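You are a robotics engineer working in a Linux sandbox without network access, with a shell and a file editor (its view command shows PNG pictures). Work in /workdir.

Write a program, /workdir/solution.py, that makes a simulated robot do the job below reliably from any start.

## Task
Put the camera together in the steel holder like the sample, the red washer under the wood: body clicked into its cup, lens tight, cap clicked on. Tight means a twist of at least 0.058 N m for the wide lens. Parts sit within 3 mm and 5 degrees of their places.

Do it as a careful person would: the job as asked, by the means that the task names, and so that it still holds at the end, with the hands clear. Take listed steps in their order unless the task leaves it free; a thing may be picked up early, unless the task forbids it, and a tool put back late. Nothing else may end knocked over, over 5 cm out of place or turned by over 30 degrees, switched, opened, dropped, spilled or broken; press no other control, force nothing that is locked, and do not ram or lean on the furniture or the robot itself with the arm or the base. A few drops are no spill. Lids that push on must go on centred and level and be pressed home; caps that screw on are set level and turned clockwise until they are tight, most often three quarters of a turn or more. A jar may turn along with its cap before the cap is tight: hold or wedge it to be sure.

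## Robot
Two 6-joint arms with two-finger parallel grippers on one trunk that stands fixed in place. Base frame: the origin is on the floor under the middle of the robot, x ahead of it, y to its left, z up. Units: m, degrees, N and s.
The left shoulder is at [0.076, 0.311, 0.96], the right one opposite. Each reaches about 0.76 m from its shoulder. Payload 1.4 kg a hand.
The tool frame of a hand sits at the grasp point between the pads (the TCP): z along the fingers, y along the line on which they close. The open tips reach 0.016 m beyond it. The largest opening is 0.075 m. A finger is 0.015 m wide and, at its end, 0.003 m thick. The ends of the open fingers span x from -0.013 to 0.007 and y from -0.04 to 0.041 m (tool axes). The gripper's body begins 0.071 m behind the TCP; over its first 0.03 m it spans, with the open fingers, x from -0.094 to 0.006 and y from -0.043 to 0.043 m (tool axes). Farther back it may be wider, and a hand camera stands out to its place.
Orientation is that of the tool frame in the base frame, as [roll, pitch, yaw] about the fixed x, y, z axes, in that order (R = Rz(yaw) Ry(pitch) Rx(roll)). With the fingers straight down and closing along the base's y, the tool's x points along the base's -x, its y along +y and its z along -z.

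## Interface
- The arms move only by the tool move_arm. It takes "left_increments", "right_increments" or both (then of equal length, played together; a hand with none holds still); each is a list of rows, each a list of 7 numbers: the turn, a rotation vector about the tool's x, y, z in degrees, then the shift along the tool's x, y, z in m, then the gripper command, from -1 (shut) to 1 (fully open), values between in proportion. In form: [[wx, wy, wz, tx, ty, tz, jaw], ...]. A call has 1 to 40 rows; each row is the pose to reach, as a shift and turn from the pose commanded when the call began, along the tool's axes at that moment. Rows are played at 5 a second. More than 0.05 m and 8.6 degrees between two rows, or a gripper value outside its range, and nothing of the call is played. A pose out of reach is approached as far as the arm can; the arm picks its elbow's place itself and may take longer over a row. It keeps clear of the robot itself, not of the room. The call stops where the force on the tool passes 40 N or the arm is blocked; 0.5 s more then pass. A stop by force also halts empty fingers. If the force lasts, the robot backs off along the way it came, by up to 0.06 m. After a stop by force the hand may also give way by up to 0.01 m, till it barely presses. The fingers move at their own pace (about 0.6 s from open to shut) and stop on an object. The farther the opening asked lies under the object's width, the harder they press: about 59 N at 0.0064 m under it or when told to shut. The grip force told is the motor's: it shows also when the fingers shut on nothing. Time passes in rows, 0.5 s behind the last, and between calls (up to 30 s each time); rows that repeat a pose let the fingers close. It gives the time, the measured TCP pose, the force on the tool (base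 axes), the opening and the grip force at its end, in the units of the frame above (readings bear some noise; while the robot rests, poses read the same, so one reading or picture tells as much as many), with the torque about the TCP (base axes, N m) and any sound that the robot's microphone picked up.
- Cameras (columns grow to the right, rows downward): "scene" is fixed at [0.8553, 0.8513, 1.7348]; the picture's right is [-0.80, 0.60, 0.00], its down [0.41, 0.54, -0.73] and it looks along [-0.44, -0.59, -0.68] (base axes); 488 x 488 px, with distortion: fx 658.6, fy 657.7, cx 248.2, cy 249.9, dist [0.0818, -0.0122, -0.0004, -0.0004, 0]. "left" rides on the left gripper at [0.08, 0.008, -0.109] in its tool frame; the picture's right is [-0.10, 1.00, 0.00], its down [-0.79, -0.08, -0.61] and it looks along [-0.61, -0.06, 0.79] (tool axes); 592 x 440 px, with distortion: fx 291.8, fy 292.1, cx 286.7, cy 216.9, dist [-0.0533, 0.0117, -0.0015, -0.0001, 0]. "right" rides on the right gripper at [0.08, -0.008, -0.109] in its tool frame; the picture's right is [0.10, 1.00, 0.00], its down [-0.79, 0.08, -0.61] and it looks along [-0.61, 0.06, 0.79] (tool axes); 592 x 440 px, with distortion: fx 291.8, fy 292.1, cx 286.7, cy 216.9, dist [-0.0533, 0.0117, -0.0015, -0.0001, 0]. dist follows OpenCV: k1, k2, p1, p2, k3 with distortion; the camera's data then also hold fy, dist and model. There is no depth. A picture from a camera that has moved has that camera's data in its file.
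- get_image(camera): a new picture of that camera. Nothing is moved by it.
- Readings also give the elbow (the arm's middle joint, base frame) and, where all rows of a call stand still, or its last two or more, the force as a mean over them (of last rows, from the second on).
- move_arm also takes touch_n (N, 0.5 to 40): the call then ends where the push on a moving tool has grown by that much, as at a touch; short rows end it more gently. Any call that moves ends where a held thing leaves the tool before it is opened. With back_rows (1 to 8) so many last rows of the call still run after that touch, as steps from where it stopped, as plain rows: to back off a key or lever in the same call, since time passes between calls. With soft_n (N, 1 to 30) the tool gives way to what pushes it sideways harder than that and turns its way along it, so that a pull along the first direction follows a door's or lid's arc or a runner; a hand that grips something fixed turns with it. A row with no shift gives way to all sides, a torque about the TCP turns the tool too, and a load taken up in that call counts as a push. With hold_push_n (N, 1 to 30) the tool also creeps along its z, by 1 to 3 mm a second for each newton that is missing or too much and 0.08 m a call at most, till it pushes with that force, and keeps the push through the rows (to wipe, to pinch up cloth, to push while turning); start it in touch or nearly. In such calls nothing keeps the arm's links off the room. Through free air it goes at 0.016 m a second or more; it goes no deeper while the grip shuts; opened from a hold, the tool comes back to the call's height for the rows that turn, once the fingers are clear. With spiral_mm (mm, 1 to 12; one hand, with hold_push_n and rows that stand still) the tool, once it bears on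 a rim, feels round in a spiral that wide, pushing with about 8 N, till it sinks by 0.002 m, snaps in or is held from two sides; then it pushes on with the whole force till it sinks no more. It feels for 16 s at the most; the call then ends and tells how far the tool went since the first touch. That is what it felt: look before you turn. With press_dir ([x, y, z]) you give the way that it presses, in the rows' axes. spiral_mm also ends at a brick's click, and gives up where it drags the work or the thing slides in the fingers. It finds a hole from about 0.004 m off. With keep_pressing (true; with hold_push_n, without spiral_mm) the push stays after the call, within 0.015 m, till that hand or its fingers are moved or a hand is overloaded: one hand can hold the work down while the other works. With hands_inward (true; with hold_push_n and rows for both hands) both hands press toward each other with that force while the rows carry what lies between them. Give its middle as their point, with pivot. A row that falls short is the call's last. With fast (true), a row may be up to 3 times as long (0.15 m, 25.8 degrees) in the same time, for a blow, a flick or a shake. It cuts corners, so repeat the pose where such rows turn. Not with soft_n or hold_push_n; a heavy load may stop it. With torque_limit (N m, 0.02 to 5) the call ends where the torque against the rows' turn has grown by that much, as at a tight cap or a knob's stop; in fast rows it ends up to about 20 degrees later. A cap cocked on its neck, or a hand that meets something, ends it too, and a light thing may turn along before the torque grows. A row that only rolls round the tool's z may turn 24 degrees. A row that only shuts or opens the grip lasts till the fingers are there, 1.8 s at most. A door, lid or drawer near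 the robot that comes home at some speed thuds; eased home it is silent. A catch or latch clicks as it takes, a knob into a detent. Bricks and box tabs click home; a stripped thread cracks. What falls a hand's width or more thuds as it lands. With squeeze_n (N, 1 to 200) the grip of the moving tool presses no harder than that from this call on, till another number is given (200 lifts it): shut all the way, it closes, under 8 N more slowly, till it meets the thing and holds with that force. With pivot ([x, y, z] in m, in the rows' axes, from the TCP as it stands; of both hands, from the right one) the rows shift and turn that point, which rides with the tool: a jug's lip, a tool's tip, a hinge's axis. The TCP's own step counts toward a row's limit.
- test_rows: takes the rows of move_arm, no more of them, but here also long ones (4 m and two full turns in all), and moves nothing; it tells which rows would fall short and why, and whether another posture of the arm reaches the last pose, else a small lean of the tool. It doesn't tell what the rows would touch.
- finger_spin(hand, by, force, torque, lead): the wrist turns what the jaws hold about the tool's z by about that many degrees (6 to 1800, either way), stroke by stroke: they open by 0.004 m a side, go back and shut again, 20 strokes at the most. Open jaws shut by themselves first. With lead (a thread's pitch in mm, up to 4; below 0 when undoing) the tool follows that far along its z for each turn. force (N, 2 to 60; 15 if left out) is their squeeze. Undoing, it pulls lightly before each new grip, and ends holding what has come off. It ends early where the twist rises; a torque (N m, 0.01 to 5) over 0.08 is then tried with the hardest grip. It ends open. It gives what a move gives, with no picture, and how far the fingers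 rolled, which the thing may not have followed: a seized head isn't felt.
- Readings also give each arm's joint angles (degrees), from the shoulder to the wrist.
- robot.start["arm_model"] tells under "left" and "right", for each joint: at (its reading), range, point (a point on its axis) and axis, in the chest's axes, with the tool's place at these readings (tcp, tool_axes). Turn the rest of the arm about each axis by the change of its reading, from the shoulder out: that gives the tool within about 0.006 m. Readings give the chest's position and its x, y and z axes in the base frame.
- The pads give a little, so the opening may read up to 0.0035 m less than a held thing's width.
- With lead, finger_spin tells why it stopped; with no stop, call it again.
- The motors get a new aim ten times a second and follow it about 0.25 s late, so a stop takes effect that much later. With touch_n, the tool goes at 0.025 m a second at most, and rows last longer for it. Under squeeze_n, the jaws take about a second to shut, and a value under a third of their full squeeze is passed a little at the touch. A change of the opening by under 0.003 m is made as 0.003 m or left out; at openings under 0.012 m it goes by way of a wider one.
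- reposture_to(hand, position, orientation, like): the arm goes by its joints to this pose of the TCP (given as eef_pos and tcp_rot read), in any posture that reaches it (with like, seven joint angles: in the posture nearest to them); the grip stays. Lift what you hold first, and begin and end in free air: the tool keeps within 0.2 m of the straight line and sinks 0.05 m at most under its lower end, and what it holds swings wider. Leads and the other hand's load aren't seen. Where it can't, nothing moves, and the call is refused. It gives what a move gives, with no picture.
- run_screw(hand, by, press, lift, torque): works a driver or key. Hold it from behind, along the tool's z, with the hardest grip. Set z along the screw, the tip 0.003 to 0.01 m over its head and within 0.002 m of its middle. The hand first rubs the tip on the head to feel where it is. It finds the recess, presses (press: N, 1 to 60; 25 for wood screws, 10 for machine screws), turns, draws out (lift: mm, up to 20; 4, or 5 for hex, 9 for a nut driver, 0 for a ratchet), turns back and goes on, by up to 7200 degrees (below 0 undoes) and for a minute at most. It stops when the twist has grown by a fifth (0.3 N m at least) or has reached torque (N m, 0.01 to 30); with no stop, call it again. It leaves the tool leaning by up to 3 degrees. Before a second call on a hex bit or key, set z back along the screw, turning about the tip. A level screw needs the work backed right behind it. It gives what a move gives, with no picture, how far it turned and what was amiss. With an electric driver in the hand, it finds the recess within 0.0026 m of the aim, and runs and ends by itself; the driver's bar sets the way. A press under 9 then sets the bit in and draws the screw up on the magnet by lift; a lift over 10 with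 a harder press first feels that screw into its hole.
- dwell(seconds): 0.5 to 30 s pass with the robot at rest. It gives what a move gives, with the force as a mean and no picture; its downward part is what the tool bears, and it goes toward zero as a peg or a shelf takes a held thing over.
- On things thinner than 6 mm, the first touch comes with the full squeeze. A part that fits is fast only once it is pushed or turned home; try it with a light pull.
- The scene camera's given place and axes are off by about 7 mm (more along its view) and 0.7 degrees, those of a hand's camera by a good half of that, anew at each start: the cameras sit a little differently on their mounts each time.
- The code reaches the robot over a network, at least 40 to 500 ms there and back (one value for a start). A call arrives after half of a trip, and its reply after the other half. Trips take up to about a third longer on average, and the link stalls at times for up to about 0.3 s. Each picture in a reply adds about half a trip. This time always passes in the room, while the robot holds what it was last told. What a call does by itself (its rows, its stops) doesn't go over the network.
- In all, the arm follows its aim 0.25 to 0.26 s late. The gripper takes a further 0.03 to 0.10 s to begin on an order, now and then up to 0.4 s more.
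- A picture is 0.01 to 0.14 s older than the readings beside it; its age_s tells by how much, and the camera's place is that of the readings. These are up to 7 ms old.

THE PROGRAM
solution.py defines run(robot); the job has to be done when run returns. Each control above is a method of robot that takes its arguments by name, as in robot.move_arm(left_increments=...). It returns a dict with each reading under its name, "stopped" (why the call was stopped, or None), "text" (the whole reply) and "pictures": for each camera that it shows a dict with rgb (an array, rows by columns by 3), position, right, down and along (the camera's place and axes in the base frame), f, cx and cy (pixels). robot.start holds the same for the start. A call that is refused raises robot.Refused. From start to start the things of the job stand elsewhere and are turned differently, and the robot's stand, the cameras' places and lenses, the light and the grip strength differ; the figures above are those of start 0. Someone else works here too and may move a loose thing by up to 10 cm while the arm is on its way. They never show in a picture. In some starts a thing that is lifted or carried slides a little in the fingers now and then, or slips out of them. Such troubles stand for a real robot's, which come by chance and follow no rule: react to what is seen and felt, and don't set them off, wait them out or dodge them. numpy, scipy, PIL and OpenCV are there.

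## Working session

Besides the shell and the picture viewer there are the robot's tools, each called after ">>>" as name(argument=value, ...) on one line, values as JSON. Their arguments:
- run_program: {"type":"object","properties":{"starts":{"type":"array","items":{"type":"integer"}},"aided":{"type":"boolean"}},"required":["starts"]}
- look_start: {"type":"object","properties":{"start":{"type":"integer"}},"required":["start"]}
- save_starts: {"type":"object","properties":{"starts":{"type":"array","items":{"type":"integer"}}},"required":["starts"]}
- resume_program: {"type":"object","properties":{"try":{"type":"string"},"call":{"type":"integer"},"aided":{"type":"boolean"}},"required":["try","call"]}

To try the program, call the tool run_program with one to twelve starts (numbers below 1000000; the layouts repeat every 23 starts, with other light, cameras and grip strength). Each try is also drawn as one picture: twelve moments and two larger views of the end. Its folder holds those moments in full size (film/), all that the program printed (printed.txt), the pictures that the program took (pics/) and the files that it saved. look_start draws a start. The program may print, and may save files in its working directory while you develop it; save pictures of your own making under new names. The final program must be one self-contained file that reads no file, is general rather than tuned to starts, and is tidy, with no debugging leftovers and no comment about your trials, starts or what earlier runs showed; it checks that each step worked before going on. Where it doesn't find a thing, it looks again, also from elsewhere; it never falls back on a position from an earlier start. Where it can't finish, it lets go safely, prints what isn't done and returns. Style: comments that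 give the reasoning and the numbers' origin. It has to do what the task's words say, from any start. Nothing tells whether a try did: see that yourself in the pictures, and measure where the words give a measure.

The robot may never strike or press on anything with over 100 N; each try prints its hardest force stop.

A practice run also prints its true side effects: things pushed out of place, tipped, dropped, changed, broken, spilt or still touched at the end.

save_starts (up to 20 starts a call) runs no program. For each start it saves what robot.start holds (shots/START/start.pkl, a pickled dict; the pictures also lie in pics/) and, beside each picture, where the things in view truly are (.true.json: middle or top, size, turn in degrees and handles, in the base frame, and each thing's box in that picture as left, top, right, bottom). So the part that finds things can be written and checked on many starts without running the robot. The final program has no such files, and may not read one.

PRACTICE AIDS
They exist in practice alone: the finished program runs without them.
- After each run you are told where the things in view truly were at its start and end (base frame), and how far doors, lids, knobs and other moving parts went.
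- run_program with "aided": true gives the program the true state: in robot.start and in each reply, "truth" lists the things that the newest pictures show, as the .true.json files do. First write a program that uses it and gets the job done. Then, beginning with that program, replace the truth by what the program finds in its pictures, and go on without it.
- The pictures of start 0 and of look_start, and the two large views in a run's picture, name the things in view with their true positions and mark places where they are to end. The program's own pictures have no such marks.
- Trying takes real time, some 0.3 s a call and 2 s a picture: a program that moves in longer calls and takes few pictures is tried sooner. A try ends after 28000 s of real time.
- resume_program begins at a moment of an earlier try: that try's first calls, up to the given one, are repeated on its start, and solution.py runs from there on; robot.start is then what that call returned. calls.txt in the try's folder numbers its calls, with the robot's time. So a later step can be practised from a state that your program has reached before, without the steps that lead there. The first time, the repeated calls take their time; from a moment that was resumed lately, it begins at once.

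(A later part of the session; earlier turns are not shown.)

```bash
cd /workdir; wc -l src/*.py; ls; ls tools
```

```text
   399 src/a_geom.py
    73 src/b_kit.py
   211 src/c_arm.py
   222 src/d_world.py
   235 src/e_find.py
   267 src/f_plan.py
   125 src/g_hand.py
   464 src/h_job.py
    11 src/z_main.py
  2007 total
__pycache__
pics
runs
shots
solution.py
src
start0
tools
view
a_geom_old.py
an1.py
an2.py
an3.py
an4.py
an5.py
ba0.py
band.py
build.sh
core.py
ctl.py
dev.py
ed.py
f.sh
fing.py
fing2.py
fit1.py
fit2.py
full.py
geo.py
harness.py
kin.py
lg.py
mont.py
par.json
reach.py
reach2.py
sm.sh
snap.py
surv.py
t1.py
t2.py
t3.py
t4.py
t5.py
t6.py
v.py
xlib.py
```

```bash
cd /workdir; cat src/h_job.py
```

```text
# ---------------------------------------------------------------- the job

# Squeeze (N) on each part, and its weight (N), which the soft arm has to be led against.
SQUEEZES = {"cup": 25, "body": 50, "washer": 18, "wood": 50, "plate": 20, "lens": 20, "cap": 12}
WEIGHTS = {"cup": 0.2, "body": 0.4, "washer": 0, "wood": 1.0, "plate": 0.2, "lens": 0.15, "cap": 0}
# How far over its seat (mm) a part rests until it is clicked or screwed down.
PROUD = {"body": 1.5, "lens": 2.8, "cap": 1}
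# Places on the board (m) to look at: side, x, y. The first four cover the board and the table just before it.
VIEWS = [("left", -0.08, 0.22), ("left", -0.07, 0.02), ("right", -0.07, -0.02), ("right", -0.08, -0.2),
         ("left", -0.12, 0.33), ("left", 0.06, 0.3), ("left", -0.14, 0.1), ("left", 0.07, 0.1),
         ("right", -0.14, -0.1), ("right", -0.12, -0.32), ("right", 0.07, -0.07), ("right", 0.04, -0.33)]
# How a held part may have slid between the pads since the last picture (mm, degrees): as a rule, and at worst.
SEATED = spread_of([0.3, 0.3, 0.4], [0.1, 0.1, 1])
CREPT, SLID = spread_of([0.7, 0.05, 0.7], [0.2, 1.5, 0.2]), spread_of([6, 0.3, 6], [2, 15, 2])


class Stuck(Exception):
    """The job can't be carried on."""


class Job:
    def __init__(self, robot):
        self.world = World(robot, {side: Arm(robot, side) for side in SIDES})
        self.hands = {side: Hand(self.world, side) for side in SIDES}
        self.hand, self.done = self.hands["left"], []
        # How far the lens has been turned on its thread (degrees).
        self.turned = 0

    def use(self, side):
        """The hand that works next; the other one waits out at its side."""
        self.hand = self.hands[side]
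        self.other().park()
        return self.hand

    def other(self):
        return next(hand for hand in self.hands.values() if hand is not self.hand)

    def loose(self):
        return [name for name in SEATS if name not in self.world.built() and name != self.hand.held]

    def heard_snap(self):
        return any("snap" in arm.sounds for arm in self.world.arms.values())

    def forget_sounds(self):
        for arm in self.world.arms.values():
            arm.sounds = ""

    # ------------------------------------------------------------ looking

    def survey(self):
        world = self.world
        for hand in self.hands.values():
            hand.arm.jump(hand.rest)
            hand.parked = not hand.arm.adrift
        if not any(find_board(world, world.picture(camera)) for camera in ("scene", "scene", "left", "right")):
            raise Stuck("the kit board is nowhere to be seen")
        for i, (side, x, y) in enumerate(VIEWS):
            if i < 4 or any(name not in world.state for name in SEATS):
                self.view(side, carry(world.pose("board"), [x, y, 0]), 0.28, 30)

    def view(self, side, target, distance, slope, aside=0, least=1.15):
        """Looks at a place, if that can be done, and brings all loose parts in sight up to date."""
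        tool = view_pose(self.world, side, target, distance, slope, aside)
        if tool is not None:
            hand = self.use(side)
            hand.arm.opening = OPEN
            hand.go(tool)
            review(self.world, hand.look(), self.loose(), least)

    def locate(self, name, near):
        """Looks for a part round where it was last seen and then everywhere, the second time from other angles
        and with less asked of the match."""
        board, side = self.world.pose("board"), self.hand.side
        places = [(side, near)] + sorted(((side, carry(board, [x, y, 0])) for side, x, y in VIEWS),
                                         key=lambda view: np.linalg.norm(view[1] - near))
        for distance, slope, aside, least in [(0.26, 30, 0, 1.15), (0.2, 40, 30, 1.0), (0.3, 20, -30, 1.0)]:
            for side, target in places:
                if name in self.world.state:
                    return
                self.view(side, target, distance, slope, aside, least)
        if name not in self.world.state:
            raise Stuck(f"the {name} is nowhere to be seen")

    def sight_held(self):
        """Measures how the part sits in the fingers, with the other hand's camera too if that is watching.
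        A slide that one camera can't see the other can, so each gets to have the first word on it."""
        world, name = self.world, self.hand.held
        if not self.hand.holds():
            raise Lost(f"the {name} has slipped out")
        pictures = [hand.look() for hand in (self.hand, self.other()) if not hand.parked]
        # Between the uprights the cup is too much in their shade for the other hand, but they guide it anyway.
        guided = name == "cup" and self.over_holder(name) and self.height_of(name) < TOPS[name] - 8
        pictures = pictures[:1] if guided else pictures
        state, cov, accounts = world.state, world.cov, []
        for slide, order, handicap in [(CREPT, 1, 0), (SLID, 1, 0.1), (SLID, -1, 0.1)][:len(pictures) + 1]:
            world.state, world.cov = state, cov.copy()
            world.doubt(name, slide)
            for height in (0, TOPS[name] - self.height_of(name)) * bool(guided):
                world.confine(name, "holder", height * MM * UP, 0, GATES[name][0][1] * MM)
            worth, best = -handicap * len(pictures), 0
            for picture in pictures[::order]:
                fit = judged(world, picture, name, 4)
                worth += fit.worth
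                if fit.score > 0.3:
                    world.adopt(fit)
                    best = max(best, fit.score)
            accounts.append(SimpleNamespace(worth=worth, score=best, state=world.state, cov=world.cov))
        best = max(accounts, key=lambda account: account.worth)
        world.adopt(best)
        trace("held", name, *accounts)
        if not best.score:
            raise Lost(f"the {name} can't be made out between the fingers")

    def watch(self):
        """The hand that holds a part sees it from one side only, so the other hand comes to look from across."""
        world, other = self.world, self.other()
        target = carry(world.pose("holder"), 85 * MM * UP)
        sight = heading(target - world.pose(self.hand.side + " camera")[:3, 3])
        aside = wrapped(sight + 90 - heading(target - other.arm.base), 180)
        tool = view_pose(world, other.side, target, 0.22, 72, aside, arm_boxes(world, self.hand.side))
        trace("watch", sight, None if tool is None else heading(tool[:3, 2]))
        if tool is not None:
            other.arm.opening = OPEN
            other.go(tool)

    def inspect(self, name):
        """After letting go over the holder: is the part down on its seat, perched above it, or gone?"""
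        world, bearer = self.world, BEARERS[name]
        world.forget(name)
        picture = self.hand.look()
        home, proud = inverse(seat(bearer)) @ seat(name), PROUD.get(name, 0) * MM
        starts = [(shifted(home, above * UP), spread_of([0.7, 0.7, 1], [1, 1, 3]), 0.1) for above in {0, proud}]
        starts += [(shifted(home, proud * UP + above * MM * UP), spread_of([3, 3, 4], [8, 8, 6]), 0)
                   for above in np.arange(4, TOPS[name] - SEATS[name] + 5, 6)]
        best = best_of(world, picture, name, bearer, starts, whole=False)
        if best.worth < 0.6:
            trace("inspect", name, best)
            return
        off = twist_between(home, best.where)
        if np.linalg.norm(off[:3] - np.clip(off[2], 0, proud) * UP) < 2.2 * MM and np.linalg.norm(off[3:5]) < 4 * DEG:
            # A seated part is upright, and the body fills its cup.
            off[3:5], off[:2] = 0, off[:2] * (name != "body")
            world.put(name, bearer, twisted(home, off), SEATED, local=True)
            if proud:
                world.doubt(name, spread_of([0, 0, 2], 0))
                world.fit(picture, [name])
        else:
            world.put(name, "board", world.pose(bearer) @ best.where, spread_of(1.5, 3))
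        trace("inspect", name, best, off)

    # ------------------------------------------------------------ taking and putting

    def grip_on(self, name, move):
        """The planned grip on the part as it is now known to lie, turned as little as its symmetry allows."""
        turns = pose(np.zeros(3), spins(2, np.arange(0, 360, 1 if SYMMETRY[name] is ROUND else 180)))
        tools = self.world.pose(name) @ turns @ move.grip
        return tools[np.argmax((tools[:, :3, :3] * move.take[:3, :3]).sum((1, 2)))]

    def take(self, name, move):
        """Comes in on the part in three steps with a look at each, and stops short if it no longer lies as planned."""
        world, hand = self.world, self.use(move.side)
        hand.arm.opening = min(move.width + COMING, OPEN)
        hand.go(shifted(move.take, 0.04 * way_back(move.take)))
        for back in (0.018, 0, None):
            picture = hand.look()
            if back:
                review(world, picture, [other for other in self.loose() if other != name])
            world.doubt(name, spread_of([1, 1, 0.2], [0.7, 0.7, 1.5]))
            fit = judged(world, picture, name)
            trace("take", name, fit)
            if fit.worth < 0.75:
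                world.forget(name)
                review(world, picture, [name])
                raise Lost(f"the {name} isn't where it was")
            world.adopt(fit)
            if name == "cup" and cup_is_reversed(world, picture) > 0.1:
                world.put(name, "board", world.pose(name) @ pose([0, 0, SHAPES[name][0].high[2]], about_y(180)), spread_of(1, 2))
                raise Lost("the cup lies the other way round")
            grip = self.grip_on(name, move)
            off = twist_between(move.take, grip)
            if np.linalg.norm(off[:3]) > 7 * MM or np.linalg.norm(off[3:]) > 7 * DEG:
                raise Lost(f"the {name} lies otherwise than was thought")
            if back is not None:
                hand.line(shifted(grip, back * way_back(grip)), 0.6 * hand.SLOW)
        hand.settle(grip, carry(grip, PAD_END), 1.2 * MM, 3)
        lay = inverse(hand.pose()) @ grip @ inverse(move.grip)
        hand.fingers(0, squeeze_n=SQUEEZES[name])
        # The pads give, so the width reads up to 3.5 mm short.
        if not -4 * MM < hand.arm.width - move.width < 1.5 * MM:
            raise Lost(f"the fingers didn't close on the {name}")
        # The pads centre the part and square it up; along them it stays as it lay.
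        planned, centre = inverse(move.grip), carry(move.grip, PAD_END)
        held = shifted(planned, (carry(lay, centre) - carry(planned, centre)) * [1, 0, 1])
        world.put(name, hand.side, held, spread_of([1.5, 0.3, 1.5], [0.7, 2.5, 0.7]), local=True)
        hand.held, hand.held_width, hand.arm.load = name, hand.arm.width, WEIGHTS[name]
        hand.shift(0.025 * UP, 0.6 * hand.SLOW, free=False)
        self.sight_held()

    def let_go(self):
        hand = self.hand
        hand.fingers(hand.arm.width + LEAVING + 1 * MM)
        hand.held, hand.arm.load = None, 0
        hand.draw_back()

    def still_fits(self, name, move):
        """Raises if the part has slid so far in the fingers that the move has to be planned anew."""
        off = self.world.state[name] @ move.grip
        axis = self.world.state[name][:3, 2]
        if np.linalg.norm(carry(off, PAD_END) - PAD_END) > 5 * MM or angle_between(axis, move.grip[2, :3]) > 6:
            raise Lost(f"the {name} has slid in the fingers")

    def put_down(self, name, move):
        world, hand = self.world, self.hand
        rest = move.put @ inverse(move.grip)
        self.other().park()
        hand.go(shifted(move.put, 0.025 * UP))
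        self.sight_held()
        self.still_fits(name, move)
        hand.line(shifted(rest, 5 * MM * UP) @ inverse(world.state[name]), 0.6 * hand.SLOW)
        self.sight_held()
        hand.line(shifted(rest, -1 * MM * UP) @ inverse(world.state[name]), hand.CREEP, free=False)
        self.let_go()
        world.put(name, "board", rest, spread_of([3, 3, 0.5], [1, 1, 5]))
        review(world, hand.look(), [name])

    def over_seat(self, name, height):
        """The tool's pose that puts the held part upright on its bearer's axis, its origin at height (mm)."""
        world, bearer = self.world, BEARERS[name]
        holder = world.pose("holder")
        part, stack = inverse(holder) @ world.pose(name), inverse(holder) @ world.pose(bearer)
        yaw = heading((turn(np.cross(part[:3, 2], UP)) @ part[:3, :3])[:, 0])
        if SYMMETRY[name] is HALF_TURN:
            yaw -= wrapped(yaw - heading(seat(name)[:3, 0]), 180)
        centre = stack[:3, 3] + stack[:3, 2] * (height * MM - stack[2, 3])
        return holder @ pose(centre, about_z(yaw)) @ inverse(world.state[name])

    def height_of(self, name):
        return (inverse(self.world.pose("holder")) @ self.world.pose(name))[2, 3] / MM

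    def over_holder(self, name):
        return np.linalg.norm((self.world.pose(name) - self.world.pose("holder"))[:2, 3]) < 30 * MM

    def line_up(self, name, move, gate, aside, tolerance):
        """Looks and corrects in turn until the part is 4 mm over a gate, on the shoulder's arc through it."""
        world, hand = self.world, self.hand
        for looks in range(5):
            arc = hand.arc(world.pose(name)[:3, 3])
            goal, before = shifted(self.over_seat(name, gate), aside + 4 * MM * arc / arc[2]), hand.arm.joints
            if np.linalg.norm(twist_between(hand.pose(), goal)[:3]) > 6 * MM:
                hand.line(goal, hand.CREEP, free=False)
            hand.settle(goal, carry(goal, world.state[name][:3, 3]), tolerance, along=arc)
            if before is hand.arm.joints:
                break
            self.sight_held()
            self.still_fits(name, move)

    def pass_gate(self, name, move, gate, play):
        """Lowers the part just past a narrow place. If it catches there, the soft arm merely rests on it; it is
        lifted and lined up again, then tried 0.8 mm to each side of where the pictures put the axis."""
        world, hand = self.world, self.hand
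        for aside in np.array([(0, 0), (0, 0), (1, 0), (-1, 0), (0, 1), (0, -1), (0, 0)]) * 0.8 * MM:
            self.line_up(name, move, gate, np.r_[aside, 0], np.clip(0.6 * play, 0.45, 1.5) * MM)
            for _ in range(2):
                hand.dip(world.pose(name)[:3, 3], (self.height_of(name) - gate + 3.5) * MM)
                self.sight_held()
                self.still_fits(name, move)
                trace("gate", name, gate, self.height_of(name))
                if self.height_of(name) < gate - 1.5:
                    return
            hand.dip(world.pose(name)[:3, 3], (self.height_of(name) - gate - 4) * MM)
            self.loosen_stack()
            self.sight_held()
        raise Lost(f"the {name} won't go in")

    def put_in(self, name, move):
        hand, bottom = self.hand, SEATS[name] + RELEASES[name]
        self.loosen_stack()
        self.other().park()
        hand.go(shifted(move.put, (TOPS[name] + 8 - bottom) * MM * UP))
        self.watch()
        self.sight_held()
        self.still_fits(name, move)
        self.forget_sounds()
        self.turned = 0
        for gate, play in GATES[name]:
            self.pass_gate(name, move, gate, play)
        if name == "body":
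            self.click_body()
        elif self.height_of(name) > bottom + 1:
            hand.line(self.over_seat(name, bottom), hand.CREEP, free=False)
        self.let_go()
        self.loosen_stack()
        self.inspect(name)

    def loosen_stack(self):
        """The holder stands loose on the board, and each part has some play in it: a touch may have moved them.
        Left alone, the cup stands upright within 0.6 mm of the pocket's middle."""
        world = self.world
        world.doubt("holder", spread_of([0.7, 0.7, 0], [0, 0, 0.4]))
        for name in world.built():
            world.put(name, BEARERS[name], seat(name) if name == "cup" else world.state[name], SEATED, local=True)

    # ------------------------------------------------------------ making parts fast

    def click_body(self):
        """The body is pressed while still in the grip, which guides it; its catch takes some 15 N."""
        self.hand.shift((SEATS["body"] - self.height_of("body")) * MM * UP, self.hand.CREEP, free=False)
        for force in (18, 21, 24, 27, 30):
            if not self.heard_snap():
                self.hand.arm.press(force)
                trace("press", force)

    def press_top(self, name, forces):
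        """Presses on the middle of a part's top with the shut fingertips, harder each time, until it snaps."""
        world, tip = self.world, np.array([6, 0, 15.5]) * MM
        plan = plan_strokes(world, name)
        hand, axes = self.use(plan.side), (world.pose("holder") @ plan.tools[len(plan.tools) // 2])[:3, :3]

        def above(height):
            return pose(carry(world.pose(name), [0, 0, HULLS[name][:, 2].max() + height]) - axes @ tip, axes)

        hand.go(above(25 * MM))
        hand.fingers(0, squeeze_n=20)
        hand.look()
        hand.line(above(4 * MM), 0.6 * hand.SLOW)
        hand.look()
        hand.settle(above(4 * MM), carry(above(4 * MM), tip), 0.8 * MM)
        hand.line(above(0), hand.CREEP, free=False)
        for force in forces:
            if not self.heard_snap():
                hand.arm.press(force)
                trace("press", force)
        hand.draw_back()
        self.loosen_stack()
        hand.fingers(OPEN)
        self.inspect(name)

    def tighten_lens(self):
        """Turns the lens clockwise stroke by stroke. Its thread (1 mm a turn) takes three turns, and 24 degrees
        more bring the 0.058 N m asked for. It is tight once the twist has risen by 0.08 and then by 0.12 N m.
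        The motors' friction can hide the rise; then the pads, which slip at 0.12 to 0.2 N m, set the twist."""
        world, plan = self.world, plan_strokes(self.world, "lens")
        hand, gap = self.use(plan.side), 2 * SHAPES["lens"][0].r + 10 * MM

        def arc():
            tools = shifted(world.pose("holder") @ plan.tools, world.pose("lens")[:3, 3] - carry(world.pose("holder"), seat("lens")[:3, 3]))
            # The last strokes are of 45 degrees, or slipping pads would walk off the lens.
            return tools[:10] if self.turned > 1020 else tools

        hand.arm.opening, stops = gap, 0
        hand.go(shifted(arc()[0], 0.03 * way_back(arc()[0])))
        hand.look()
        hand.line(shifted(arc()[0], 3 * MM * UP), 0.6 * hand.SLOW)
        while True:
            self.loosen_stack()
            hand.look()
            tools = arc()
            hand.settle(tools[0], carry(tools[0], PAD_END), 0.8 * MM, 3)
            hand.fingers(0, squeeze_n=SQUEEZES["lens"])
            if not -4 * MM < hand.arm.width - 2 * SHAPES["lens"][0].r < 1.5 * MM:
                raise Lost("the fingers didn't close on the lens")
            # One call for the whole stroke: the growth of the torque is counted from each call's start.
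            start = hand.pose()
            stopped = hand.arm.follow(world.postures(hand.side, tools[1:]), 0.029, torque_limit=0.12 if stops else 0.08)
            swing = -twist_between(start, hand.pose())[5] / DEG
            self.turned += swing
            world.state["lens"] = shifted(world.state["lens"], -swing / 360 * MM * UP * (self.turned < 1100))
            hand.fingers(gap)
            trace("stroke", self.turned, stopped)
            if stopped and "torque" not in stopped and "left the tool" not in stopped:
                raise Lost(stopped)
            # The motors' friction can also feign a rise, so before the thread's end it takes four in a row.
            stops = stops + 1 if stopped else 0
            if stops >= (2 if self.turned > 1100 else 4) or self.turned > 1200:
                break
            reached = np.argmax((tools[:, :3, :3] * hand.pose()[:3, :3]).sum((1, 2)))
            hand.move(world.postures(hand.side, tools[reached::-1]), hand.BRISK)
        hand.draw_back()
        self.loosen_stack()
        self.inspect("lens")
        if "lens" in world.built():
            if self.height_of("lens") < SEATS["lens"] + 0.6 * PROUD["lens"]:
                self.done.append("lens")
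            self.turned = 360 * (SEATS["lens"] + PROUD["lens"] - self.height_of("lens"))

    # ------------------------------------------------------------ one part after the other

    def advance(self, name):
        """The next step for a part, from whatever state it is in."""
        world, hand = self.world, self.hand
        if name in world.built():
            if name == "lens":
                self.tighten_lens()
            elif name in PROUD and not self.heard_snap():
                self.press_top(name, (10, 14, 18, 22, 26) if name == "cap" else (18, 22, 26, 30))
            else:
                self.done.append(name)
        elif name not in world.state:
            self.locate(name, self.last_seen)
        else:
            self.last_seen = world.pose(name)[:3, 3]
            move = plan_move(world, name, hand.held and hand.side, hand.held_width)
            trace("plan", name, move)
            if move is None:
                raise Stuck(f"there is no way to take the {name} from where it lies")
            if not hand.held:
                self.take(name, move)
                self.still_fits(name, move)
            (self.put_in if move.final else self.put_down)(name, move)

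    def recover(self, name, again):
        """Gets the hand clear after a mishap. What it no longer holds has to be looked for again."""
        world, hand = self.world, self.hand
        hand.fingers(hand.arm.opening)
        if hand.holds():
            depth = (TOPS[name] - self.height_of(name)) * self.over_holder(name)
            # A thin ring that has tipped on the body would jam if pulled; let go, it can only slide on down.
            if depth < 2 or not (again or name in POSTS):
                hand.shift(max(depth + 8, 0) * MM * UP, hand.CREEP, free=False)
                hand.resync()
                return
        dropped, self.last_seen = hand.held, hand.pose()[:3, 3] * [1, 1, 0] + BOARD_HEIGHT * UP
        hand.fingers(max(hand.arm.opening, max(hand.arm.width, hand.held_width if dropped else 0) + LEAVING))
        hand.held, hand.arm.load = None, 0
        if dropped:
            world.forget(name)
        hand.draw_back()
        if dropped and np.linalg.norm(self.last_seen - world.pose("holder")[:3, 3]) < 60 * MM:
            self.loosen_stack()
            self.inspect(name)

    def install(self, name):
        self.last_seen = self.world.pose("board")[:3, 3]
        troubles = 0
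        for _ in range(20):
            try:
                if troubles:
                    self.recover(name, troubles > 1)
                    troubles = 0
                self.advance(name)
            except Lost as trouble:
                print(f"{name}: {trouble}")
                troubles += 1
            if name in self.done and name in self.world.built() and not troubles:
                return
        raise Stuck(f"the {name} couldn't be fitted")

    def withdraw(self):
        """Leaves nothing in the fingers and both hands at rest, however far the job has got."""
        world, hand, name = self.world, self.hand, self.hand.held
        with contextlib.suppress(Lost):
            if name:
                self.recover(name, False)
            move = hand.held and plan_move(world, name, hand.side, hand.held_width, into_holder=False)
            if move:
                self.put_down(name, move)
        with contextlib.suppress(Lost):
            if hand.held:
                self.let_go()
        for each in (hand, self.other()):
            with contextlib.suppress(Lost):
                each.park()
```

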